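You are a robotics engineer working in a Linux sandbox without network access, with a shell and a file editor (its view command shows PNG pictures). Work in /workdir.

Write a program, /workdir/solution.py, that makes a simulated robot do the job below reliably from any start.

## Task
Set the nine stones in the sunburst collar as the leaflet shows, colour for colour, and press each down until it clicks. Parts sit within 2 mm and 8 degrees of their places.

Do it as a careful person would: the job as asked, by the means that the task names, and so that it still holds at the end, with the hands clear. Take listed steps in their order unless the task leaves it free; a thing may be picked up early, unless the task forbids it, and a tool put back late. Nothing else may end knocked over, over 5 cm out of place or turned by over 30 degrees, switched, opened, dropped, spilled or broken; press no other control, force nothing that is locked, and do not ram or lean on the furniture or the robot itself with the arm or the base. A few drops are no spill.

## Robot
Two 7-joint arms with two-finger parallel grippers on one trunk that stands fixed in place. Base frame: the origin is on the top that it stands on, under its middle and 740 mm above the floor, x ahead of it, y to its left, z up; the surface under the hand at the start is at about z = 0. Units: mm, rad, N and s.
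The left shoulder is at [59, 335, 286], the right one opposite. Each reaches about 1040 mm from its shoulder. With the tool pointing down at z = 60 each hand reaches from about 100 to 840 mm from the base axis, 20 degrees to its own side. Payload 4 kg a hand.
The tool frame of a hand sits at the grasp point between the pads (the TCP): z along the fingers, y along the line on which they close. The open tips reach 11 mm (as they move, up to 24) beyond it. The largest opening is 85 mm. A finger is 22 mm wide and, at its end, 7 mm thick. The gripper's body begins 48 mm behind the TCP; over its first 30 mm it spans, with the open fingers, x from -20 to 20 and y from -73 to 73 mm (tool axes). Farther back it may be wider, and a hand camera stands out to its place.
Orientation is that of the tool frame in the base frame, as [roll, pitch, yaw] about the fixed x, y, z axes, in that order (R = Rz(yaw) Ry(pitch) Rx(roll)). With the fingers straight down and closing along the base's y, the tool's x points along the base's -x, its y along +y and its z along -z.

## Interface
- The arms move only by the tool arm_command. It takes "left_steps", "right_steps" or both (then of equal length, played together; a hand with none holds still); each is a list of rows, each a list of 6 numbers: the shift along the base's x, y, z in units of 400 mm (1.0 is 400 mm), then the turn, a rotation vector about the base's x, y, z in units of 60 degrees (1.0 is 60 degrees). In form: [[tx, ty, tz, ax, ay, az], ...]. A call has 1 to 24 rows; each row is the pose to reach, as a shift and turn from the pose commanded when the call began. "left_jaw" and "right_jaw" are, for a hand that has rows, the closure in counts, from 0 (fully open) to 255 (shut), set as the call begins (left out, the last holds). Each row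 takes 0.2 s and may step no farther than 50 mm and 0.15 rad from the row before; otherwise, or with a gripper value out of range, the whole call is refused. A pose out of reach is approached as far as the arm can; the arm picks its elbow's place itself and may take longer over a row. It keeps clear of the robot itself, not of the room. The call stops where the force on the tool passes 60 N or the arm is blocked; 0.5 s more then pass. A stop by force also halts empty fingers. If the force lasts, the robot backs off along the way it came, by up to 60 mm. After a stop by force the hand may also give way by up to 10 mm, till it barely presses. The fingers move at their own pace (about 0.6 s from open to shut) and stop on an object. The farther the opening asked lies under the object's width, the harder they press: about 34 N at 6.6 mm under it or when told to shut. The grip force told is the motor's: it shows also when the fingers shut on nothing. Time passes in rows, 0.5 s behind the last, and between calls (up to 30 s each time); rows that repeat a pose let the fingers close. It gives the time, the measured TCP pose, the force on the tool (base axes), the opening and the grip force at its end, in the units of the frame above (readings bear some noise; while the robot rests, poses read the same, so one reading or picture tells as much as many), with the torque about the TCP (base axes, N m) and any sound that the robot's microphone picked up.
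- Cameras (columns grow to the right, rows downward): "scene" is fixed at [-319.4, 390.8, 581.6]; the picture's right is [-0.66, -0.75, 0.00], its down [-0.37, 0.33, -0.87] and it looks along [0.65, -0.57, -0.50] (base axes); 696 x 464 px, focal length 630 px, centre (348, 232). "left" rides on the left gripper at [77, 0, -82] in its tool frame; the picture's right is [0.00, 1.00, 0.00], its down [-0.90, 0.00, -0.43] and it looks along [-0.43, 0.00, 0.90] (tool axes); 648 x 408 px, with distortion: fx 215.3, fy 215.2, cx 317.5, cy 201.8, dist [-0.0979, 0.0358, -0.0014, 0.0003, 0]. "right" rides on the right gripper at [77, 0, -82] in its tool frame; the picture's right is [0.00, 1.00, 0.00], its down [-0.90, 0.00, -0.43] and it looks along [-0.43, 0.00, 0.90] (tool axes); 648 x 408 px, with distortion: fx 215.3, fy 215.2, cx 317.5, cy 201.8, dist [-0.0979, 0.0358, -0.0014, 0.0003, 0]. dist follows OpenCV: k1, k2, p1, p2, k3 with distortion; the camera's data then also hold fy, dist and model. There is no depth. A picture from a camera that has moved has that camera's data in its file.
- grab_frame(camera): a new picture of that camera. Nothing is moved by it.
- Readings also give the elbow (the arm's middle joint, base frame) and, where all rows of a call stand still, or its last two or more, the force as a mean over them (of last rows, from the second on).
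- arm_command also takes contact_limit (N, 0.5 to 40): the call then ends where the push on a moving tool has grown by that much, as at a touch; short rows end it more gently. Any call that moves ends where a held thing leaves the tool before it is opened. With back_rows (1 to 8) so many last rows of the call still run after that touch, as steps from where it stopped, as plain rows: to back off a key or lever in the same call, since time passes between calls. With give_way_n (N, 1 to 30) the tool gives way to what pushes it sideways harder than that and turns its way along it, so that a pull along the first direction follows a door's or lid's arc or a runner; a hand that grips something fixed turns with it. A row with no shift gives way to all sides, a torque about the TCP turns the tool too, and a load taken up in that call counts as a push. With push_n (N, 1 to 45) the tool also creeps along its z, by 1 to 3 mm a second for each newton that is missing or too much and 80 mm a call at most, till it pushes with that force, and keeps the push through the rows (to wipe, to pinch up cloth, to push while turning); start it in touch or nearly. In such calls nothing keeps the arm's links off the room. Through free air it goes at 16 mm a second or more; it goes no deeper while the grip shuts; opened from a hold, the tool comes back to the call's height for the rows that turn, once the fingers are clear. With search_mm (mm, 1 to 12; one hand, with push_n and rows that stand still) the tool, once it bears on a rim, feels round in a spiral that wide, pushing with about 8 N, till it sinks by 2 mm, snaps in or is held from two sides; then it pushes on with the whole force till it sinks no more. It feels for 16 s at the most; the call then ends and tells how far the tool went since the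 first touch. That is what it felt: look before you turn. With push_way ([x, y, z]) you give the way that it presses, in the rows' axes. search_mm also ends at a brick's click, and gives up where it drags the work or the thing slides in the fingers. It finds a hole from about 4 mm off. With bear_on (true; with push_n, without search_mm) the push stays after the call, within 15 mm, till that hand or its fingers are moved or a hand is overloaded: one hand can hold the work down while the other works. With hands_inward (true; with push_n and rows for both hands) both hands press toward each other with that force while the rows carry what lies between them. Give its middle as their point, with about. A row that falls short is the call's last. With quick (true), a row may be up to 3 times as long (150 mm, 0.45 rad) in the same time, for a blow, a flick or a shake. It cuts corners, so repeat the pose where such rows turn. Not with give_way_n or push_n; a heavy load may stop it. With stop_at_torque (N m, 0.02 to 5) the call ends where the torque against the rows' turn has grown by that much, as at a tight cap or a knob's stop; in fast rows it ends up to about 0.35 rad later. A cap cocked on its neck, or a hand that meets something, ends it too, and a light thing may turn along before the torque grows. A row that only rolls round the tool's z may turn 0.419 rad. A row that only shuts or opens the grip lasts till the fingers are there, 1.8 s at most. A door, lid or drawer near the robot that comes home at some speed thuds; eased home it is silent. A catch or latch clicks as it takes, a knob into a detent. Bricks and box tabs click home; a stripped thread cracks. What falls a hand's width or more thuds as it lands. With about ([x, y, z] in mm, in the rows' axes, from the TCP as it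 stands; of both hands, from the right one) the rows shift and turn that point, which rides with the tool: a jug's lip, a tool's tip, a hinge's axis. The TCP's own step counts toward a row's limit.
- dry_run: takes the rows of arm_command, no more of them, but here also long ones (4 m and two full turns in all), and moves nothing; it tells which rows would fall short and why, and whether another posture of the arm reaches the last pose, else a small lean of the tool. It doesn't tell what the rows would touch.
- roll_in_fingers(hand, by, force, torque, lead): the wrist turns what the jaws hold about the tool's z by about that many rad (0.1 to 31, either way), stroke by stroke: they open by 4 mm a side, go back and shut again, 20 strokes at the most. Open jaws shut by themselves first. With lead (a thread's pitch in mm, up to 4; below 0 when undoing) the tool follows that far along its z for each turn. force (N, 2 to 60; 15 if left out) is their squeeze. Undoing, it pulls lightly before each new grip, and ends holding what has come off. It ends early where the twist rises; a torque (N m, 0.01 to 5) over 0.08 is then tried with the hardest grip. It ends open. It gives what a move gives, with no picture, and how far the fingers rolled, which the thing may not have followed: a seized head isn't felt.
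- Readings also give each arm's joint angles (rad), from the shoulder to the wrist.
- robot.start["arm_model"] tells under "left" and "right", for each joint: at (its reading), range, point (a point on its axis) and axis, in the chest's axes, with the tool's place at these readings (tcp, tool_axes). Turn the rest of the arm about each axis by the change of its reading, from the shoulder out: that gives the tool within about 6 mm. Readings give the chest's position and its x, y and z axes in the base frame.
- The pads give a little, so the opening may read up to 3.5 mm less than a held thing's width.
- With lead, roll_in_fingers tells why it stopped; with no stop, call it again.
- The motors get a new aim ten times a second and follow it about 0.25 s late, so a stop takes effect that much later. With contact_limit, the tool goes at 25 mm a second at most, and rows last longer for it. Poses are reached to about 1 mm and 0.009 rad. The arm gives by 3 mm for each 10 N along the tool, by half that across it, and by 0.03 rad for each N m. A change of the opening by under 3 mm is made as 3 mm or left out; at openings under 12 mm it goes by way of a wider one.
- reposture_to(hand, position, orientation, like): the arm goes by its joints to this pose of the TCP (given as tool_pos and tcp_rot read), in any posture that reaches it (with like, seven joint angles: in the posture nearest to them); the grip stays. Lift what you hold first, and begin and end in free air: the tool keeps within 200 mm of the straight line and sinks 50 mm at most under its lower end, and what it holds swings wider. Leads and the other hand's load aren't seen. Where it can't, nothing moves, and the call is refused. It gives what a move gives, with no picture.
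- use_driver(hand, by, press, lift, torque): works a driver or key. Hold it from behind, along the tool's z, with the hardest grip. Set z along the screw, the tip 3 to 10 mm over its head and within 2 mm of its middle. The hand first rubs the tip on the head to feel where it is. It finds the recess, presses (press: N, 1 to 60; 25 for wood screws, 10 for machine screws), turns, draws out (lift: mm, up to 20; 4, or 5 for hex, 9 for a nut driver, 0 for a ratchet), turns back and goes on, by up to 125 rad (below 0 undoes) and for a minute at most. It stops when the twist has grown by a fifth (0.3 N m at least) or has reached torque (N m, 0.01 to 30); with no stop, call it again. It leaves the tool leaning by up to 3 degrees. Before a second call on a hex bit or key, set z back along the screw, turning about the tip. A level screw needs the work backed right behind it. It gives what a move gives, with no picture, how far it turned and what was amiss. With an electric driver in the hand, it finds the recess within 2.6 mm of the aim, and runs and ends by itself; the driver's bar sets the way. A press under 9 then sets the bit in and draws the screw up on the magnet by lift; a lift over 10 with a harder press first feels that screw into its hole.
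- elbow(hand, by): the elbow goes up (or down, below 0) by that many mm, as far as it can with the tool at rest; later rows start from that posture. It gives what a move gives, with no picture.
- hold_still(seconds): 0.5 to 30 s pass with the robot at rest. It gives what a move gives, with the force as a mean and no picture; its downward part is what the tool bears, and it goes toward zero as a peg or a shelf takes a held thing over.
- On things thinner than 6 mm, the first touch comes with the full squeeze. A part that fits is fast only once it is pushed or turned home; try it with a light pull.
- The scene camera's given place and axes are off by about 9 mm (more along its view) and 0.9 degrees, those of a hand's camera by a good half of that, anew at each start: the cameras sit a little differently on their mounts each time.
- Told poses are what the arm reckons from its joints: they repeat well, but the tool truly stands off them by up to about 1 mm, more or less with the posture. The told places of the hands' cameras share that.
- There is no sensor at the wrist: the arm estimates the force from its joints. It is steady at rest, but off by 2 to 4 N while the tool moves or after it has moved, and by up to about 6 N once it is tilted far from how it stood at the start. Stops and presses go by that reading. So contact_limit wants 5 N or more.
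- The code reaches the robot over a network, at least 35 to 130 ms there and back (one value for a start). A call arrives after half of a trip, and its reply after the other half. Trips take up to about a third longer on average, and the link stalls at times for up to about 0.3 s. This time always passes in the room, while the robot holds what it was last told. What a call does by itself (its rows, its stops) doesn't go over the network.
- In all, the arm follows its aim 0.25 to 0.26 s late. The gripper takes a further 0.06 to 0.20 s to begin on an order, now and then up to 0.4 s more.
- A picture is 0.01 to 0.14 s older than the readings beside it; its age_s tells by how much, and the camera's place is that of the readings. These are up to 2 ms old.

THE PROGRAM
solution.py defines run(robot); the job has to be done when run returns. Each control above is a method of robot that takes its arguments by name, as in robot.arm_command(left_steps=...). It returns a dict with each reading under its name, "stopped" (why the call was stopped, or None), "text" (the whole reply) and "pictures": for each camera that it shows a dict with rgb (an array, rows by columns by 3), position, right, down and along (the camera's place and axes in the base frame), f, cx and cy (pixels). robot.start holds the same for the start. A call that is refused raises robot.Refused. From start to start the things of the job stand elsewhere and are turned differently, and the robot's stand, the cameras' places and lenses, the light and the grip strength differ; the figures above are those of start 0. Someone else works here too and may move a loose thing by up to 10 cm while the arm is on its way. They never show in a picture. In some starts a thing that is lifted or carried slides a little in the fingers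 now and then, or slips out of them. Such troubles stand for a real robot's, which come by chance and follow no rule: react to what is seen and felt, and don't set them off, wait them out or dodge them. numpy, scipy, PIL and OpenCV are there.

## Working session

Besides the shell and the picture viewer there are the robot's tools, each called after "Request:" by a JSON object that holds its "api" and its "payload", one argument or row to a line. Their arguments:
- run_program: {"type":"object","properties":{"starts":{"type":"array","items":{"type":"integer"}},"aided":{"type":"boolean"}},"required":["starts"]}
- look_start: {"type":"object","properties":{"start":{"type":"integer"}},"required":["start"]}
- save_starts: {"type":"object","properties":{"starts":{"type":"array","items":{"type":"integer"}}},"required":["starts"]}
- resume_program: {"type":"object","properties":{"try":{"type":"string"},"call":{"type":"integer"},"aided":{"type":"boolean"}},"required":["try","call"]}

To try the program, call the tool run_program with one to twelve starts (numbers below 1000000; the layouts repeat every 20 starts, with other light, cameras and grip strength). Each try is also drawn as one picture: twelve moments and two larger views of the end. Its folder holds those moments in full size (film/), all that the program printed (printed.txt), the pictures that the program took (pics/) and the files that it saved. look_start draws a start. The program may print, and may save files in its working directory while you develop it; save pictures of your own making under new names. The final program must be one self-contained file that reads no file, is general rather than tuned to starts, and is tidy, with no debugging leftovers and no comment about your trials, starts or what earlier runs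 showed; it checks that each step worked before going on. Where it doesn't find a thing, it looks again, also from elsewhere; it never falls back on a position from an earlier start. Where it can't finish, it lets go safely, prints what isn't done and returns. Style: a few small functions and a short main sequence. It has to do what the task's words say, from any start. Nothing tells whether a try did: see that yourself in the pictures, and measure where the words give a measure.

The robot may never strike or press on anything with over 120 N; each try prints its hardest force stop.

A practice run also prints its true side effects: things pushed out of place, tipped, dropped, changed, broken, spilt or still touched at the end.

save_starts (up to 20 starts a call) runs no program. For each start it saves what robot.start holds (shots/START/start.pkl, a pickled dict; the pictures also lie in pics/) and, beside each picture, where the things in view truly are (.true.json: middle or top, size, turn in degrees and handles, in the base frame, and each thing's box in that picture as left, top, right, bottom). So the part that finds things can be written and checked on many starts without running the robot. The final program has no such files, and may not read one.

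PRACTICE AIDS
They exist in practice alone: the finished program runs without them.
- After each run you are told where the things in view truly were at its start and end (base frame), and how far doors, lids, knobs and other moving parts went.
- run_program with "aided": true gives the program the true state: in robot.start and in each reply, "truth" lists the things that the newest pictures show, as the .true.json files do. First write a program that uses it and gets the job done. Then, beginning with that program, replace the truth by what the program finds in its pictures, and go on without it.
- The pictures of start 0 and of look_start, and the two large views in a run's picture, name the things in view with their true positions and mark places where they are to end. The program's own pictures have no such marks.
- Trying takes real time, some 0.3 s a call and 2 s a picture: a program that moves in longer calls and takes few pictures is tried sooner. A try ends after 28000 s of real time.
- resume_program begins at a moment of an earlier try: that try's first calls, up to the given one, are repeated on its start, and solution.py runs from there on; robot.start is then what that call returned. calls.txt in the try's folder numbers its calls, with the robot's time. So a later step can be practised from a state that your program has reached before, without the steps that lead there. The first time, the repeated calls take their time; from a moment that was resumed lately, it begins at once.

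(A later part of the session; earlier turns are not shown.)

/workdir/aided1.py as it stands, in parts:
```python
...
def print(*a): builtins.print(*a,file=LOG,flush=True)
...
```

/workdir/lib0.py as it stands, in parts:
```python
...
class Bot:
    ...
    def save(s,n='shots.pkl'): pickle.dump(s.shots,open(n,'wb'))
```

```bash
cd /workdir; cat > vis.py <<'E'
import numpy as np, cv2, pickle, glob
from scipy.optimize import least_squares, minimize
from scipy.spatial.transform import Rotation as Rot
from scipy import ndimage

def turn(deg):
    c,s=np.cos(np.radians(deg)),np.sin(np.radians(deg))
    return np.array([[c,-s,0],[s,c,0],[0,0,1.]])
def place(points,pose):
    return np.asarray(points)@turn(pose[3]).T+pose[:3]
class View:
    def __init__(s,pic,mount=np.zeros(6)):
        s.pic=pic; s.rgb=cv2.GaussianBlur(pic['rgb'].astype(np.float32),(0,0),0.6); s.remount(mount)
    def remount(s,mount):
        told=np.array([s.pic['right'],s.pic['down'],s.pic['along']])
        s.eye=s.pic['position']+mount[:3]@told
        s.axes=Rot.from_rotvec(mount[3:]).as_matrix().T@told
        return s
    def project(s,P):
        p=s.pic; q=(np.asarray(P,float)-s.eye)@s.axes.T
        x,y=np.moveaxis(q[...,:2]/np.maximum(q[...,2:],1),-1,0); k1,k2,p1,p2,k3=p['dist']; r=np.minimum(x*x+y*y,6); g=1+r*(k1+r*(k2+r*k3))
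        return np.stack([p['f']*(x*g+2*p1*x*y+p2*(r+2*x*x))+p['cx'],p['fy']*(y*g+p1*(r+2*y*y)+2*p2*x*y)+p['cy']],-1)
    def sample(s,uv,img=None):
        img=s.rgb if img is None else img
        m=uv.reshape(-1,uv.shape[-2],2).astype(np.float32)
        o=cv2.remap(img,m,None,cv2.INTER_LINEAR)
        return o.reshape(uv.shape[:-1]+img.shape[2:])
    def inside(s,uv,m=4): return (uv>m).all(-1)&(uv<np.array(s.rgb.shape[1::-1])-1-m).all(-1)
    def ortho(s,pose,half,res):
        X,Y=np.meshgrid(-np.arange(-half[0],half[0],res),-np.arange(-half[1],half[1],res),indexing='ij')
        return s.sample(s.project(place(np.stack([X,Y,0*X],-1),pose)),s.pic['rgb'].astype(np.float32))
def outline(poly,step,z=0.):
    """points along a ccw polygon, with outward normals"""
    poly=np.asarray(poly,float); P,N=[],[]
    for a,b in zip(poly,np.roll(poly,-1,0)):
        L=np.linalg.norm(b-a); n=max(1,int(round(L/step)))
        for f in (np.arange(n)+.5)/n: P.append([*(a+f*(b-a)),z]); N.append([(b-a)[1]/L,-(b-a)[0]/L,0])
    return np.array(P),np.array(N)
def load(run):
    S=pickle.load(open(glob.glob(f'runs/{run}*/shots.pkl')[0],'rb'))
    return [dict(tag=s[0],hand=s[1],read=s[2],pic=list(s[3]['pictures'].values())[0],truth=s[3].get('truth')) for s in S]
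def show(name,rows,gain=1.5):
    cv2.imwrite(f'v/{name}.png',np.clip(np.vstack([np.hstack(r) for r in rows])[...,::-1]*gain,0,255).astype(np.uint8))
E
cat > mod1.py <<'E'
from vis import *
S=load('004');S3=load('003'); m=np.load('m0.npy')
V=[View(S[i]['pic'],m) for i in (13,14,15,16,17,18,19,20)]+[View(S3[i]['pic'],m) for i in (5,6,7,10)]
pose=np.array([310.7,-55.8,30,-0.3])
def blue(c): return (c[...,2]>1.3*c[...,0])&(c[...,2]>45)
def edges(v,P,N,r=2.5):
    s=np.arange(-r,r+.01,.1)
    uv=v.project(P[:,None]+N[:,None]*s[:,None]); c=v.sample(uv)
    g=np.linalg.norm(c[:,4:]-c[:,:-4],axis=2); g=ndimage.gaussian_filter1d(g,2,axis=1); k=g.argmax(1)
    ok=blue(c[:,0])&v.inside(uv[:,0])&v.inside(uv[:,-1])&(k>2)&(k<g.shape[1]-3)
    return s[k+2],ok
dims=np.array([62.1,87.8]); own=np.zeros((len(V),6))
for it in range(4):
    P,N=outline(np.array([[1,-1],[1,1],[-1,1],[-1,-1]])*dims,3); O=[]
    for v in V:
        Pw=place(P,pose); Nw=N@turn(pose[3]).T
        d,ok=edges(v,Pw,Nw); ok&=((v.eye-Pw)*Nw).sum(1)<-2
        Q=Pw+Nw*d[:,None]; T=np.cross(Nw,[0,0,1]); a=v.project(Q); t=v.project(Q+T)-a; n=t[:,::-1]*[1,-1]/np.linalg.norm(t,axis=1)[:,None]
        O.append((P[ok]/[*dims,1],a[ok],n[ok]))
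    def res(x):
        o=x[12:].reshape(-1,6); r=[]
        for v,(p,a,n),e in zip(V,O,o):
            v.remount(x[:6]+e); r.append(((v.project(place(p*[*x[10:12],1],x[6:10]))-a)*n).sum(1))
        return np.concatenate(r+[(o/[.15,.15,.15,.0007,.0007,.0007]).ravel()*.3])
    r=least_squares(res,np.r_[m,pose,dims,own.ravel()],loss='soft_l1',f_scale=.3,x_scale='jac'); res(r.x)
    m,pose,dims,own=r.x[:6],r.x[6:10],r.x[10:12],r.x[12:].reshape(-1,6)
    print(m.round(4),pose.round(2),dims.round(2),np.median(abs(r.fun)))
print((own*[1,1,1,1000,1000,1000]).round(2))
pickle.dump((V,pose),open('mod.pkl','wb'))
med=np.median([v.ortho(pose,(66,92),.125) for v in V],0); np.save('med.npy',med)
# recess radial profile
A=np.radians(np.arange(90,270.1,1.5)); N=-np.c_[np.cos(A),np.sin(A),0*A]; P=np.array([34.2,0,0])-N*80.6; D=[]
for v in V:
    d,ok=edges(v,place(P,pose),N@turn(pose[3]).T,1.6); D.append(np.where(ok,80.6-d,np.nan))
D=np.nanmedian(D,0); print(np.c_[np.degrees(A),D,D[::-1]][:61].round(2).tolist())
y=np.arange(-70,71,10.); P=np.c_[y*0+45.7,y,y*0]; N=P*0+[-1,0,0]
print(np.nanmedian([np.where(ok,45.7-d,np.nan) for d,ok in [edges(v,place(P,pose),N@turn(pose[3]).T,1.6) for v in V]],0).round(2))
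E
python3 mod1.py
```

```text
[ 7.4412e+00  6.0460e-01 -6.2934e+00 -1.8000e-02 -2.2000e-03  5.7000e-03] [310.75 -55.54  30.64  -0.53] [61.18 86.45] 0.16638036069129106
[ 7.2479e+00  5.1850e-01 -6.1031e+00 -1.8400e-02 -1.3000e-03  4.3000e-03] [310.74 -55.51  30.64  -0.44] [61.09 86.35] 0.16982162263722725
[ 7.1969e+00  5.3600e-01 -6.2691e+00 -1.8300e-02 -1.0000e-03  4.3000e-03] [310.75 -55.52  30.69  -0.43] [61.13 86.4 ] 0.16258935387073808
[ 7.2248e+00  5.8210e-01 -6.0673e+00 -1.8100e-02 -1.2000e-03  5.6000e-03] [310.76 -55.5   30.61  -0.5 ] [61.07 86.33] 0.16236951663067056
[[ 0.22  0.15  0.06 -1.53  0.39 -0.17]
 [-0.05 -0.11 -0.17 -0.09  0.32 -0.74]
 [ 0.01 -0.03  0.37  0.28  0.14 -0.15]
 [ 0.04 -0.1   0.07  0.64  0.01  0.56]
 [-0.12 -0.04  0.28  0.47 -0.26 -0.03]
 [-0.05  0.05  0.23  0.11  0.67 -0.15]
 [ 0.17  0.05 -0.06 -0.28  0.88 -0.1 ]
 [ 0.07 -0.06 -0.1   0.08 -0.07  0.13]
 [-0.02  0.12  0.   -0.47  0.02  0.51]
 [ 0.02 -0.09 -0.1   0.22 -0.32  0.3 ]
 [-0.48  0.2  -0.04 -0.75 -1.1  -0.06]
 [-0.02 -0.05 -0.41  0.42 -1.53 -0.11]]
[[90.0, 79.5, 79.8], [91.5, 79.7, 79.7], [93.0, 80.9, 79.65], [94.5, nan, nan], [96.0, 79.5, nan], [97.5, 79.5, 79.65], [99.0, 80.1, 79.6], [100.5, 79.9, 79.65], [102.0, 79.8, 79.8], [103.5, 79.75, 79.8], [105.0, 79.6, 79.55], [106.5, 79.7, 79.65], [108.0, 79.6, 79.65], [109.5, 79.5, 79.5], [111.0, 79.55, 79.6], [112.5, 79.6, 79.8], [114.0, 79.7, 79.9], [115.5, 79.9, 79.7], [117.0, 79.8, 79.8], [118.5, 79.7, 79.7], [120.0, 79.7, 79.7], [121.5, 79.65, 79.65], [123.0, 79.7, 79.7], [124.5, 79.8, 79.6], [126.0, 79.9, 79.9], [127.5, 80.1, 79.95], [129.0, 79.9, 80.1], [130.5, 79.8, 79.9], [132.0, 79.8, 79.9], [133.5, 79.85, 79.7], [135.0, 79.8, 79.7], [136.5, 79.8, 79.75], [138.0, 79.95, 79.9], [139.5, 80.1, 80.05], [141.0, 80.1, 80.1], [142.5,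 80.0, 80.1], [144.0, 79.95, 80.0], [145.5, 79.9, 79.8], [147.0, 79.7, 79.9], [148.5, 80.0, 80.0], [150.0, 79.8, 79.8], [151.5, 80.0, 80.2], [153.0, 80.1, 80.2], [154.5, 80.1, 80.1], [156.0, 80.05, 80.2], [157.5, 80.0, 79.95], [159.0, 79.9, 79.9], [160.5, 80.1, 80.1], [162.0, 80.0, 79.95], [163.5, 80.0, 80.0], [165.0, 79.9, 80.2], [166.5, 80.1, 80.4], [168.0, 80.05, 80.2], [169.5, 79.95, 80.0], [171.0, 80.1, 79.7], [172.5, 79.75, 79.9], [174.0, 79.9, 80.05], [175.5, 80.0, 80.2], [177.0, 79.85, 80.0], [178.5, 80.2, 80.0], [180.0, 80.45, 80.45]]
[45.2  44.85 44.8  45.05 45.4  45.6  45.7  45.1  45.75 45.7  45.6  45.
 44.8  44.9  44.8 ]/workdir/mod1.py:35: RuntimeWarning: All-NaN slice encountered
  D=np.nanmedian(D,0); print(np.c_[np.degrees(A),D,D[::-1]][:61].round(2).tolist())
```

```bash
cd /workdir; python3 - <<'E'
from vis import *
nom=np.array([(0,0),(-34.4,0),(-18.6,28.6),(-18.6,-28.6),(-49.6,37.1),(-49.6,-37.1),(-19.1,60.7),(-61.3,0),(-19.1,-60.7)])+[34,0]
D=[[] for _ in nom]
for run in ['009']+[f'010_start{s}/../010_start{s}' for s in (2,3,5,6,7,9,10,13,14,15)]:
    S=pickle.load(open(glob.glob(f'runs/{run}'+('*' if run=='009' else '')+'/shots.pkl')[0],'rb'))
    for s in S:
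        T=s[3]['truth']; c=[t for t in T if t['name']=='sunburst collar']
        if not c: continue
        for t in T:
            if t['name'].endswith('stone') and t['centre'][2]==33:
                d=np.array(t['centre'][:2])-c[0]['centre'][:2]; k=np.linalg.norm(nom-d,axis=1).argmin()
                if np.linalg.norm(nom[k]-d)<3: D[k].append(d)
for d in D: print(len(d),np.mean(d,0).round(2))
med=np.load('med.npy'); show('a',[[med]],1.8)
E
```

```text
376 [ 3.38e+01 -2.00e-02]
292 [-0.2  0. ]
182 [15.22 28.51]
168 [ 15.3  -28.54]
198 [-15.33  36.77]
172 [-15.44 -36.73]
122 [15.02 60.25]
63 [-26.75   0.03]
20 [ 14.9 -60.2]
```

View /workdir/v/a.png

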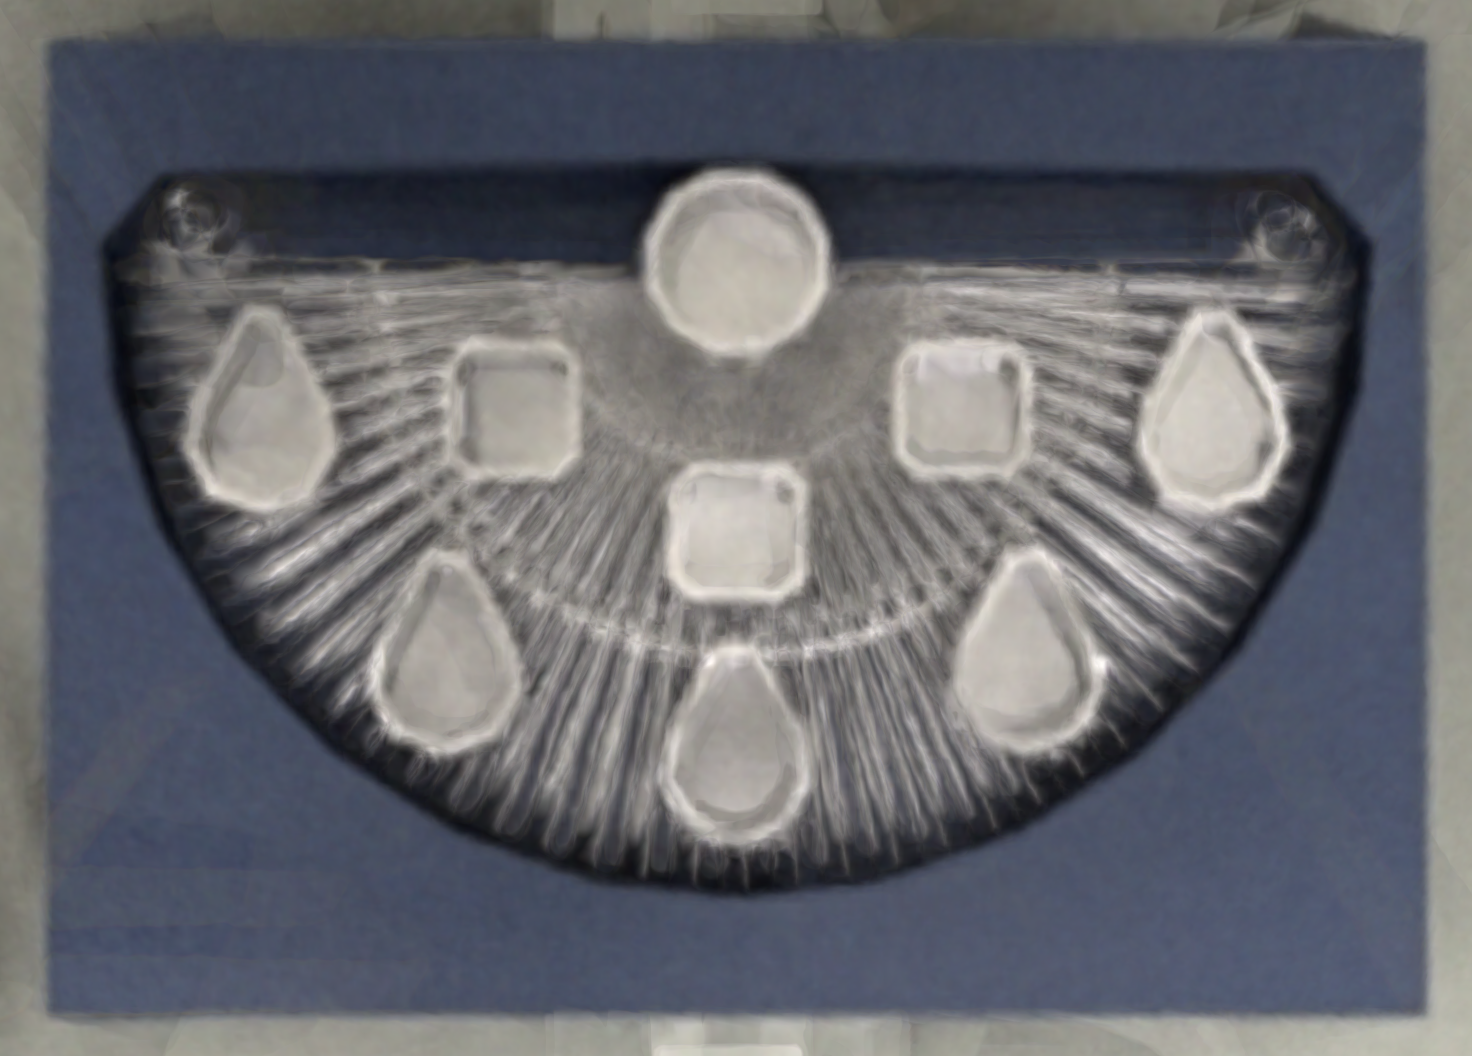

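```bash
cd /workdir; cat >> vis.py <<'E'

def mirrored(half):
    return np.array([(x,-y) for x,y in half[::-1] if y]+list(half),float)
SHAPES={'round':np.array([(10.35*np.cos(a),10.35*np.sin(a)) for a in np.radians(np.arange(15,360,30))]),
 'square':np.array([(7,-4.8),(7,4.8),(4.8,7),(-4.8,7),(-7,4.8),(-7,-4.8),(-4.8,-7),(4.8,-7)],float),
 'drop':mirrored([(11,0),(1.4,6.3),(-3.7,7.85),(-8.7,5.3),(-11,0)])}
KINDS={'red':'round','white':'square','black':'square','purple':'drop','teal':'drop'}
SEATS=[('red',33.8,0),('white',-0.2,0),('black',15.3,28.5),('black',15.3,-28.5),('purple',-15.45,36.75),('purple',-15.45,-36.75),('teal',15.05,60.25),('teal',-26.85,0),('teal',15.05,-60.25)]
BLOCK=np.array([[1,-1],[1,1],[-1,1],[-1,-1]])*[61.7,87.3]
TOP=30.
def blueness(c): return (c[...,2]-(c[...,0]+c[...,1])/2)/(c.mean(-1)+10)
def find_block(view):
    pose=np.array([300,0,TOP,0]); half=(250,330)
    top=view.ortho(pose,half,2)
    mask=(blueness(cv2.blur(top,(3,3)))>0.25).astype(np.uint8)
    n,label,stats,_=cv2.connectedComponentsWithStats(cv2.morphologyEx(mask,cv2.MORPH_OPEN,np.ones((2,2))))
    if n<2: return None
    rc=np.argwhere(label==1+stats[1:,4].argmax())
    xy=(pose[:2]+half-2*rc).astype(np.float32)
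    c,(a,b),ang=cv2.minAreaRect(xy)
    if a>b: a,b,ang=b,a,ang+90
    if not(105<a<160 and 150<b<210): return None
    local=(xy-c)@turn(ang)[:2,:2]
    corners=local[abs(local[:,1])>45]
    return np.array([*c,TOP,(ang+180*(corners[:,0].mean()>0)+180)%360-180])
def block_edges(view,pose,reach):
    P,N=outline(BLOCK,4)
    facing=((view.eye-place(P,pose))*(N@turn(pose[3]).T)).sum(1)>-3
    if reach>3: P[facing,2]=-TOP
    else:
        a=np.radians(np.arange(98,263,3)); arc=np.c_[np.cos(a),np.sin(a),0*a]
        P,N=np.r_[P[~facing],arc*80.4+[33.8,0,0]],np.r_[N[~facing],-arc]
    N=N@turn(pose[3]).T; s=np.linspace(-reach,reach,41)
    uv=view.project(place(P,pose)[:,None]+N[:,None]*s[:,None]); c=view.sample(uv)
    if reach>3:
        g=-np.gradient(ndimage.gaussian_filter1d(blueness(c),1.5,axis=1),axis=1); k=g.argmax(1); i=np.arange(len(P))
        ok=(blueness(c[i,np.maximum(k-4,0)])>0.2)&(c[i,np.minimum(k+6,40)].mean(1)>40)
    else:
        g=np.linalg.norm(ndimage.gaussian_filter1d(c,2,axis=1,order=1),axis=2); k=g.argmax(1); i=np.arange(len(P))
        ok=blueness(c[:,:4].mean(1))>0.25
    ok&=view.inside(uv).all(1)&(k>1)&(k<39)
    n=uv[:,21]-uv[:,19]; t=view.project(place(P,pose)+np.cross(N,[0,0,1]))-uv[:,20]
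    n=t[:,::-1]*[1,-1]/np.linalg.norm(t,axis=1)[:,None]
    return P[ok],uv[i,k][ok],n[ok]
def misfit(view,pose,edges):
    P,uv,n=edges
    return ((view.project(place(P,pose))-uv)*n).sum(1)
def calibrate(views,pose,ztop=None):
    x=np.r_[np.zeros(6),pose,np.zeros(6*len(views))]
    def aim(x):
        for v,e in zip(views,x[10:].reshape(-1,6)): v.remount(x[:6]+e)
    for reach in (22,12,5,2,1.5):
        aim(x); E=[block_edges(v,x[6:10],reach) for v in views]
        def res(x):
            aim(x)
            return np.concatenate([misfit(v,x[6:10],e) for v,e in zip(views,E)]+[x[:6]/[8,8,8,.02,.02,.02]*.3,[(x[8]-pose[2])*10],(x[10:].reshape(-1,6)/[.2,.2,.2,.001,.001,.001]).ravel()*.7])
        r=least_squares(res,x,loss='soft_l1',f_scale=reach/5,x_scale='jac',max_nfev=15); x=r.x
    aim(x)
    f=np.concatenate([misfit(v,x[6:10],e) for v,e in zip(views,E)])
    return x[:6],x[6:10],(len(f),np.median(abs(f)),abs(x[10:].reshape(-1,6)[:,:3]).max())
E
cat > t1.py <<'E'
from vis import *
import time
np.set_printoptions(suppress=True,linewidth=200)
out={}
for run in ['009']+[f'010_start{s}/../010_start{s}' for s in (2,3,4,5,6,7,9,10,12,13,14,15)]:
    S=load(run); c=[t for t in S[0]['truth'] if t['name']=='sunburst collar'][0]['centre']
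    for h in('left','right'):
        p=find_block(View([s for s in S if s['hand']==h and s['tag']=='survey'][0]['pic']))
        if p is None: print(run,h,'none'); continue
        t=time.time()
        m,q,info=calibrate([View(s['pic']) for s in S if s['hand']==h and s['tag']=='cal'],p)
        print(run[-7:],h[0],(p-[*c,0]).round(0),(m*[1,1,1,1e3,1e3,1e3]).round(1),(q-[*c[:2],30,0]).round(2),np.round(info,2),round(time.time()-t,1))
        out[run,h]=(m,q)
pickle.dump(out,open('cal.pkl','wb'))
E
python3 t1.py
```

```text
009 l [  -4.   -5.    3. -179.] [ 2.8  2.4 -0.5  3.3 -3.3 18.4] [   0.12   -0.45   -0.   -180.33] [226.     0.36   0.11] 0.4
009 r [-8.  2.  3.  1.] [ -3.9   4.3 -10.4  -4.5  -6.1  13.8] [-0.44 -0.84  0.   -0.57] [352.     0.28   0.22] 0.4
_start2 l [-3. -6.  3.  0.] [  0.8   0.8   8.2 -10.9   1.3   2.3] [ 0.75 -0.68 -0.   -0.29] [342.     0.24   0.32] 0.4
_start2 r [ 2. -2.  3.  0.] [-3.9 -4.7 12.5 -7.7  2.6 -7.7] [ 0.23  0.18  0.   -0.01] [510.     0.25   0.35] 0.3
_start3 l [-1. -8.  3.  0.] [ 5.9 -1.2  8.5 -8.4  2.7  7.8] [0.73 0.16 0.   0.01] [278.     0.23   0.06] 0.3
010_start3/../010_start3 right none
010_start4/../010_start4 left none
_start4 r [ 6. -8.  3.  0.] [ 3.7 -6.4 12.8  0.6 -0.3 -2. ] [ 1.74  0.58  0.   -0.06] [581.     0.23   0.33] 0.3
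_start5 l [ 8. -0.  3.  0.] [-0.  -7.9  1.3  0.9 -3.9 10.5] [ 1.13  0.82  0.   -0.48] [360.     0.24   0.12] 0.3
_start5 r [   0.   -6.    3. -180.] [ 1.9 -0.3 -3.   3.2  2.6 -2.5] [   0.47   -0.76    0.   -180.11] [189.     0.51   0.08] 0.3
_start6 l [  -3.   -3.    3. -180.] [ 0.3  2.6  0.5  2.   2.6 12.5] [   0.08   -0.59    0.   -180.61] [187.     0.37   0.18] 0.3
_start6 r [ 3. -2.  3.  0.] [-3.  -4.3  8.4 -6.3  6.  -5.6] [ 0.56 -0.06  0.   -0.03] [286.     0.22   0.34] 0.3
010_start7/../010_start7 left none
010_start7/../010_start7 right none
_start9 l [-5. -3.  3.  0.] [ -0.4  -0.8   5.4  -9.6   1.6 -14.9] [0.27 0.58 0.   0.35] [368.     0.27   0.49] 0.4
_start9 r [   1.   -2.    3. -180.] [-0.2 -1.  -1.1  7.4 -0.7  4.1] [   0.66    0.2     0.   -180.46] [215.     0.46   0.04] 0.4
010_start10/../010_start10 left none
010_start10/../010_start10 right none
start12 l [ 3. -4.  3.  0.] [ 2.  -4.9 -4.1 -6.6 -1.3 -4.1] [ 0.53 -0.73 -0.    0.26] [524.     0.22   0.19] 0.3
start12 r [  -2.   -2.    3. -180.] [-0.7  3.8 -6.1  5.9  3.5 -4.8] [   0.04   -0.2     0.   -179.75] [279.     0.35   0.24] 0.3
010_start13/../010_start13 left none
start13 r [0. 1. 3. 0.] [-2.6 -1.7 -0.1 -3.1 -0.8 -7.6] [ 1.35 -0.71  0.    0.22] [405.     0.24   0.24] 0.3
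start14 l [-3.  5.  3.  0.] [-4.5  0.9 10.9 -4.7 -6.5  8.1] [ 0.91  0.33  0.   -0.05] [290.     0.21   0.37] 0.3
start14 r [-4. -7.  3.  0.] [ 3.   1.5 -9.4 -1.9  7.1  3.7] [ 0.39  0.34  0.   -0.31] [141.     0.22   0.21] 0.4
start15 l [-5. -3.  3.  0.] [ 1.1  3.2  8.9 -6.5 -0.3 -3.1] [ 0.76 -0.49  0.   -0.11] [448.     0.28   0.24] 0.3
start15 r [-2. -8.  3.  0.] [ 4.4  1.7 -1.4  6.7  8.6  1.1] [-0.18 -0.06  0.    0.08] [543.     0.28   0.13] 0.3
```

```bash
cd /workdir && ls && cat vis.py && cat t1.py
```

```text
aided1.py
ba0.py
cal.pkl
lib0.py
lib1.py
m0.npy
med.npy
mod.pkl
mod1.py
ov.py
pics
runs
shots
solution.py
start0
t1.py
ut.py
v
vis.py
import numpy as np, cv2, pickle, glob
from scipy.optimize import least_squares, minimize
from scipy.spatial.transform import Rotation as Rot
from scipy import ndimage

def turn(deg):
    c,s=np.cos(np.radians(deg)),np.sin(np.radians(deg))
    return np.array([[c,-s,0],[s,c,0],[0,0,1.]])
def place(points,pose):
    return np.asarray(points)@turn(pose[3]).T+pose[:3]
class View:
    def __init__(s,pic,mount=np.zeros(6)):
        s.pic=pic; s.rgb=cv2.GaussianBlur(pic['rgb'].astype(np.float32),(0,0),0.6); s.remount(mount)
    def remount(s,mount):
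        told=np.array([s.pic['right'],s.pic['down'],s.pic['along']])
        s.eye=s.pic['position']+mount[:3]@told
        s.axes=Rot.from_rotvec(mount[3:]).as_matrix().T@told
        return s
    def project(s,P):
        p=s.pic; q=(np.asarray(P,float)-s.eye)@s.axes.T
        x,y=np.moveaxis(q[...,:2]/np.maximum(q[...,2:],1),-1,0); k1,k2,p1,p2,k3=p['dist']; r=np.minimum(x*x+y*y,6); g=1+r*(k1+r*(k2+r*k3))
        return np.stack([p['f']*(x*g+2*p1*x*y+p2*(r+2*x*x))+p['cx'],p['fy']*(y*g+p1*(r+2*y*y)+2*p2*x*y)+p['cy']],-1)
    def sample(s,uv,img=None):
        img=s.rgb if img is None else img
        m=uv.reshape(-1,uv.shape[-2],2).astype(np.float32)
        o=cv2.remap(img,m,None,cv2.INTER_LINEAR)
        return o.reshape(uv.shape[:-1]+img.shape[2:])
    def inside(s,uv,m=4): return (uv>m).all(-1)&(uv<np.array(s.rgb.shape[1::-1])-1-m).all(-1)
    def ortho(s,pose,half,res):
        X,Y=np.meshgrid(-np.arange(-half[0],half[0],res),-np.arange(-half[1],half[1],res),indexing='ij')
        return s.sample(s.project(place(np.stack([X,Y,0*X],-1),pose)),s.pic['rgb'].astype(np.float32))
def outline(poly,step,z=0.):
    """points along a ccw polygon, with outward normals"""
    poly=np.asarray(poly,float); P,N=[],[]
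    for a,b in zip(poly,np.roll(poly,-1,0)):
        L=np.linalg.norm(b-a); n=max(1,int(round(L/step)))
        for f in (np.arange(n)+.5)/n: P.append([*(a+f*(b-a)),z]); N.append([(b-a)[1]/L,-(b-a)[0]/L,0])
    return np.array(P),np.array(N)
def load(run):
    S=pickle.load(open(glob.glob(f'runs/{run}*/shots.pkl')[0],'rb'))
    return [dict(tag=s[0],hand=s[1],read=s[2],pic=list(s[3]['pictures'].values())[0],truth=s[3].get('truth')) for s in S]
def show(name,rows,gain=1.5):
    cv2.imwrite(f'v/{name}.png',np.clip(np.vstack([np.hstack(r) for r in rows])[...,::-1]*gain,0,255).astype(np.uint8))

def mirrored(half):
    return np.array([(x,-y) for x,y in half[::-1] if y]+list(half),float)
SHAPES={'round':np.array([(10.35*np.cos(a),10.35*np.sin(a)) for a in np.radians(np.arange(15,360,30))]),
 'square':np.array([(7,-4.8),(7,4.8),(4.8,7),(-4.8,7),(-7,4.8),(-7,-4.8),(-4.8,-7),(4.8,-7)],float),
 'drop':mirrored([(11,0),(1.4,6.3),(-3.7,7.85),(-8.7,5.3),(-11,0)])}
KINDS={'red':'round','white':'square','black':'square','purple':'drop','teal':'drop'}
SEATS=[('red',33.8,0),('white',-0.2,0),('black',15.3,28.5),('black',15.3,-28.5),('purple',-15.45,36.75),('purple',-15.45,-36.75),('teal',15.05,60.25),('teal',-26.85,0),('teal',15.05,-60.25)]
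BLOCK=np.array([[1,-1],[1,1],[-1,1],[-1,-1]])*[61.7,87.3]
TOP=30.
def blueness(c): return (c[...,2]-(c[...,0]+c[...,1])/2)/(c.mean(-1)+10)
def find_block(view):
    pose=np.array([300,0,TOP,0]); half=(250,330)
    top=view.ortho(pose,half,2)
    mask=(blueness(cv2.blur(top,(3,3)))>0.25).astype(np.uint8)
    n,label,stats,_=cv2.connectedComponentsWithStats(cv2.morphologyEx(mask,cv2.MORPH_OPEN,np.ones((2,2))))
    if n<2: return None
    rc=np.argwhere(label==1+stats[1:,4].argmax())
    xy=(pose[:2]+half-2*rc).astype(np.float32)
    c,(a,b),ang=cv2.minAreaRect(xy)
    if a>b: a,b,ang=b,a,ang+90
    if not(105<a<160 and 150<b<210): return None
    local=(xy-c)@turn(ang)[:2,:2]
    corners=local[abs(local[:,1])>45]
    return np.array([*c,TOP,(ang+180*(corners[:,0].mean()>0)+180)%360-180])
def block_edges(view,pose,reach):
    P,N=outline(BLOCK,4)
    facing=((view.eye-place(P,pose))*(N@turn(pose[3]).T)).sum(1)>-3
    if reach>3: P[facing,2]=-TOP
    else:
        a=np.radians(np.arange(98,263,3)); arc=np.c_[np.cos(a),np.sin(a),0*a]
        P,N=np.r_[P[~facing],arc*80.4+[33.8,0,0]],np.r_[N[~facing],-arc]
    N=N@turn(pose[3]).T; s=np.linspace(-reach,reach,41)
    uv=view.project(place(P,pose)[:,None]+N[:,None]*s[:,None]); c=view.sample(uv)
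    if reach>3:
        g=-np.gradient(ndimage.gaussian_filter1d(blueness(c),1.5,axis=1),axis=1); k=g.argmax(1); i=np.arange(len(P))
        ok=(blueness(c[i,np.maximum(k-4,0)])>0.2)&(c[i,np.minimum(k+6,40)].mean(1)>40)
    else:
        g=np.linalg.norm(ndimage.gaussian_filter1d(c,2,axis=1,order=1),axis=2); k=g.argmax(1); i=np.arange(len(P))
        ok=blueness(c[:,:4].mean(1))>0.25
    ok&=view.inside(uv).all(1)&(k>1)&(k<39)
    n=uv[:,21]-uv[:,19]; t=view.project(place(P,pose)+np.cross(N,[0,0,1]))-uv[:,20]
    n=t[:,::-1]*[1,-1]/np.linalg.norm(t,axis=1)[:,None]
    return P[ok],uv[i,k][ok],n[ok]
def misfit(view,pose,edges):
    P,uv,n=edges
    return ((view.project(place(P,pose))-uv)*n).sum(1)
def calibrate(views,pose,ztop=None):
    x=np.r_[np.zeros(6),pose,np.zeros(6*len(views))]
    def aim(x):
        for v,e in zip(views,x[10:].reshape(-1,6)): v.remount(x[:6]+e)
    for reach in (22,12,5,2,1.5):
        aim(x); E=[block_edges(v,x[6:10],reach) for v in views]
        def res(x):
            aim(x)
            return np.concatenate([misfit(v,x[6:10],e) for v,e in zip(views,E)]+[x[:6]/[8,8,8,.02,.02,.02]*.3,[(x[8]-pose[2])*10],(x[10:].reshape(-1,6)/[.2,.2,.2,.001,.001,.001]).ravel()*.7])
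        r=least_squares(res,x,loss='soft_l1',f_scale=reach/5,x_scale='jac',max_nfev=15); x=r.x
    aim(x)
    f=np.concatenate([misfit(v,x[6:10],e) for v,e in zip(views,E)])
    return x[:6],x[6:10],(len(f),np.median(abs(f)),abs(x[10:].reshape(-1,6)[:,:3]).max())
from vis import *
import time
np.set_printoptions(suppress=True,linewidth=200)
out={}
for run in ['009']+[f'010_start{s}/../010_start{s}' for s in (2,3,4,5,6,7,9,10,12,13,14,15)]:
    S=load(run); c=[t for t in S[0]['truth'] if t['name']=='sunburst collar'][0]['centre']
    for h in('left','right'):
        p=find_block(View([s for s in S if s['hand']==h and s['tag']=='survey'][0]['pic']))
        if p is None: print(run,h,'none'); continue
        t=time.time()
        m,q,info=calibrate([View(s['pic']) for s in S if s['hand']==h and s['tag']=='cal'],p)
        print(run[-7:],h[0],(p-[*c,0]).round(0),(m*[1,1,1,1e3,1e3,1e3]).round(1),(q-[*c[:2],30,0]).round(2),np.round(info,2),round(time.time()-t,1))
        out[run,h]=(m,q)
pickle.dump(out,open('cal.pkl','wb'))
```

```bash
cd /workdir && cat aided1.py
```

```text
import numpy as np, pickle, cv2
from scipy.spatial.transform import Rotation as Rot
DOWN=np.diag([-1.,1,-1])
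def ori(yaw=0,pitch=0): return Rot.from_euler('ZY',[yaw,pitch],degrees=True).as_matrix()@DOWN
def extra(r): return [l[:110] for l in r['text'].split('\n') if not l.startswith(('t:','left_','right_','chest','truth')) and 'joints allow' not in l]
SHOTS=[]
import builtins
LOG=open('log.txt','w')
def print(*a): builtins.print(*a,file=LOG,flush=True)
class Hand:
    def __init__(s,robot,name):
        s.r=robot; s.n=name; s.side=1 if name=='left' else -1; s.last=robot.start; s.sync(); s.yaw=0; s.pitch=0
    def pose(s): return np.array(s.last[s.n+'_tool_pos'],float), Rot.from_euler('xyz',s.last[s.n+'_tcp_rot']).as_matrix()
    def sync(s): s.p,s.R=s.pose()
    def log(s,tag):
        q,Q=s.pose(); h=s.n
        print(tag,h[0],np.round(s.p,1),round(s.yaw),'err',np.round(q-s.p,1),np.round(Rot.from_matrix(Q@s.R.T).as_rotvec(),3),'w',s.last[h+'_gripper_width'],s.last[h+'_grip_force'],'F',s.last[h+'_contact_force'],'t',s.last['t'],np.round(s.last[h+'_joint angles'],1),extra(s.last))
    def go(s,p,yaw=None,pitch=0,jaw=None,step=40,hold=0,**kw):
        yaw=s.yaw if yaw is None else yaw; p=np.array(p,float); d=p-s.p
        n=int(max(1,np.ceil(np.linalg.norm(d)/step),np.ceil(np.hypot(yaw-s.yaw,pitch-s.pitch)/8)))
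        if n+hold>24:
            s.go(s.p+d/2,(yaw+s.yaw)/2,(pitch+s.pitch)/2,jaw,step,**kw); return s.go(p,yaw,pitch,jaw,step,hold,**kw)
        rows=[]
        for i in range(n+hold):
            f=min(1,(i+1)/n); R=ori(s.yaw+f*(yaw-s.yaw),s.pitch+f*(pitch-s.pitch))
            rows.append(list(np.r_[d*f/400,Rot.from_matrix(R@s.R.T).as_rotvec()/(np.pi/3)]))
        a={s.n+'_steps':rows}
        if jaw is not None: a[s.n+'_jaw']=int(jaw)
        s.last=s.r.arm_command(**a,**kw)
        if s.last['stopped'] and d@d>0: p=s.p+d*((s.pose()[0]-s.p)@d)/(d@d)
        s.p,s.R,s.yaw,s.pitch=p,R,yaw,pitch
        s.log('go'); return s.last
    def jump(s,p,yaw):
        az=np.arctan2(p[1]-s.side*335,p[0]-60); R=ori(yaw)
        like=[-s.side*az,0.2,0,1.7,0,1.2,np.pi-s.side*(np.radians(yaw)-az)]
        s.last=s.r.reposture_to(hand=s.n,position=list(map(float,p)),orientation=list(Rot.from_matrix(R).as_euler('xyz')),like=like)
        s.p,s.R,s.yaw,s.pitch=np.array(p,float),R,yaw,0; s.log('jump')
    def park(s): s.go([260,s.side*480,320],s.side*90)
    def shot(s,tag=''):
        r=s.r.grab_frame(camera=s.n)
        SHOTS.append((tag,s.n,{k:v for k,v in s.last.items() if k!='pictures'},r)); return r
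def project(pic,P):
    A=np.array([pic['right'],pic['down'],pic['along']]); q=(np.asarray(P,float)-pic['position'])@A.T
    x,y=q[...,0]/q[...,2],q[...,1]/q[...,2]; k1,k2,p1,p2,k3=pic.get('dist',np.zeros(5)); r=x*x+y*y; g=1+k1*r+k2*r*r+k3*r**3
    return np.stack([pic['f']*(x*g+2*p1*x*y+p2*(r+2*x*x))+pic['cx'],pic.get('fy',pic['f'])*(y*g+p1*(r+2*y*y)+2*p2*x*y)+pic['cy']],-1)
SEATS=[('red',0,0),('white',-34.4,0),('black',-18.6,28.6),('black',-18.6,-28.6),('purple',-49.6,37.1),('purple',-49.6,-37.1),('teal',-19.1,60.7),('teal',-61.3,0),('teal',-19.1,-60.7)]
def near(r,p,name):
    T=[t for t in r['truth'] if t['name']==name]
    return min(T,key=lambda t:np.linalg.norm(np.array(t['centre'][:2])-p[:2])) if T else None
def brief(t): return t and (t['name'],t['centre'],t['yaw'],t['tilt'])
def run(robot):
    try: job(robot)
    finally: pickle.dump(SHOTS,open('shots.pkl','wb'))
def job(robot):
    L,R=Hand(robot,'left'),Hand(robot,'right')
    for h in (L,R):
        h.go([330,h.p[1],340]); h.jump([260,h.side*480,320],h.side*90)
    stones=[]
    for h in (L,R):
        h.go([330,0,300],0); h.go([300,0,180],0,20); r=h.shot('survey')
        c=np.array(near(r,np.zeros(3),'sunburst collar')['centre'])*[1,1,0]
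        for yaw,pitch,z in ((0,0,100),(0,22,110),(80,0,90),(160,0,90)):
            h.go(c+[0,0,z],yaw*h.side,pitch); h.shot('cal')
        h.go(c+[0,0,120],0)
        h.go([310,-h.side*190,150],0,15); r=h.shot('tray'); pic=r['pictures'][h.n]
        for t in r['truth']:
            if t['name'] in('drop stone','round stone','square stone') and (t['centre'][1]-c[1])*h.side<0:
                g=np.mgrid[-16:17,-16:17,0:1].reshape(3,-1).T+t['centre']; uv=np.clip(project(pic,g).astype(int),0,[647,407]); px=pic['rgb'][uv[:,1],uv[:,0]].astype(float); col=px[np.argsort(-np.ptp(px,axis=1))[:60]].mean(0)
                k={'r':'red','s':'white' if t['centre'][1]>c[1] else 'black','d':None}[t['name'][0]]
                if not k: k='purple' if col[0]>col[1] else 'teal'
                stones.append((k,t,h)); print(k,col,brief(t))
        h.go([330,0,300],0); h.park()
    cur=None
    for k,dx,dy in SEATS:
        O=[s for s in stones if s[0]==k]
        if not O: print('NONE',k); continue
        s=min(O,key=lambda s:s[2] is not cur); stones.remove(s); _,t,h=s
        if h is not cur:
            if cur: cur.go([330,0,300],0); cur.park()
            h.go([330,0,300],0); cur=h
        print('==',k,brief(t))
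        for i in range(3):
            sym={'r':30,'s':90,'d':360}[t['name'][0]]; yaw=(t['yaw']+90+sym/2)%sym-sym/2; p=np.array(t['centre'])*[1,1,0]
            h.go(p+[0,0,80],yaw,jaw=150); t2=near(h.shot('pre '+k),p,t['name'])
            if t2['centre']==t['centre']: break
            print('MOVED',brief(t2)); t=t2
        h.go(p+[0,0,32.5]); h.shot('at '+k); h.go(h.p,jaw=255,hold=2)
        h.go(p+[0,0,72]); print('LIFT',brief(near(h.shot('lift '+k),p,t['name'])))
        q=c+[34+dx,dy,0]
        h.go(q+[0,0,72],0); r=h.shot('over '+k); t2=near(r,q,t['name']); print('OVER',brief(t2))
        off=np.array(t2['centre'] if t2 else [0,0,0])-h.pose()[0]; print('OFF',off.round(1))
        if np.linalg.norm(off[:2])>12 or t2['centre'][2]<38: print('LOST'); h.go(h.p+[0,0,40],jaw=150); print('LOSTAT',[brief(x) for x in h.shot('lost')['truth'] if x['name']==t['name']]); continue
        q[:2]-=off[:2]; dyaw=-((t2['yaw']+90+sym/2)%sym-sym/2)
        for o in [(0,0),(1.2,0),(-1.2,0),(0,1.2),(0,-1.2)]:
            h.go(q+[*o,62],dyaw); h.go(q+[*o,52],step=1,contact_limit=7)
            if h.pose()[0][2]<57: break
        r=h.go(h.p-[0,0,16],step=1,contact_limit=28)
        print('SET','snap' in r['text'],o,brief(near(h.shot('set '+k),q,t['name'])))
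        h.go(h.p,jaw=int(255-(h.last[h.n+'_gripper_width']+8)*3),hold=2); h.go(q+[0,0,80])
    cur.go(c+[0,0,100],0); cur.shot('end'); cur.go([330,0,300],0)
```

```bash
cd /workdir && cat > t2.py <<'E'
from vis import *
RUNS=['009']+[f'010_start{s}/../010_start{s}' for s in (2,3,4,5,6,7,9,10,12,13,14,15)]
rows=[];row=[]
for run in RUNS[:12]:
    S=load(run)
    s=[s for s in S if s['hand']=='left' and s['tag']=='survey'][0]
    row.append(s['pic']['rgb'][:,:,:].astype(np.float32))
    if len(row)==3: rows.append(row); row=[]
show('a',rows,1)
E
python t2.py
```

```text
(no output)
```

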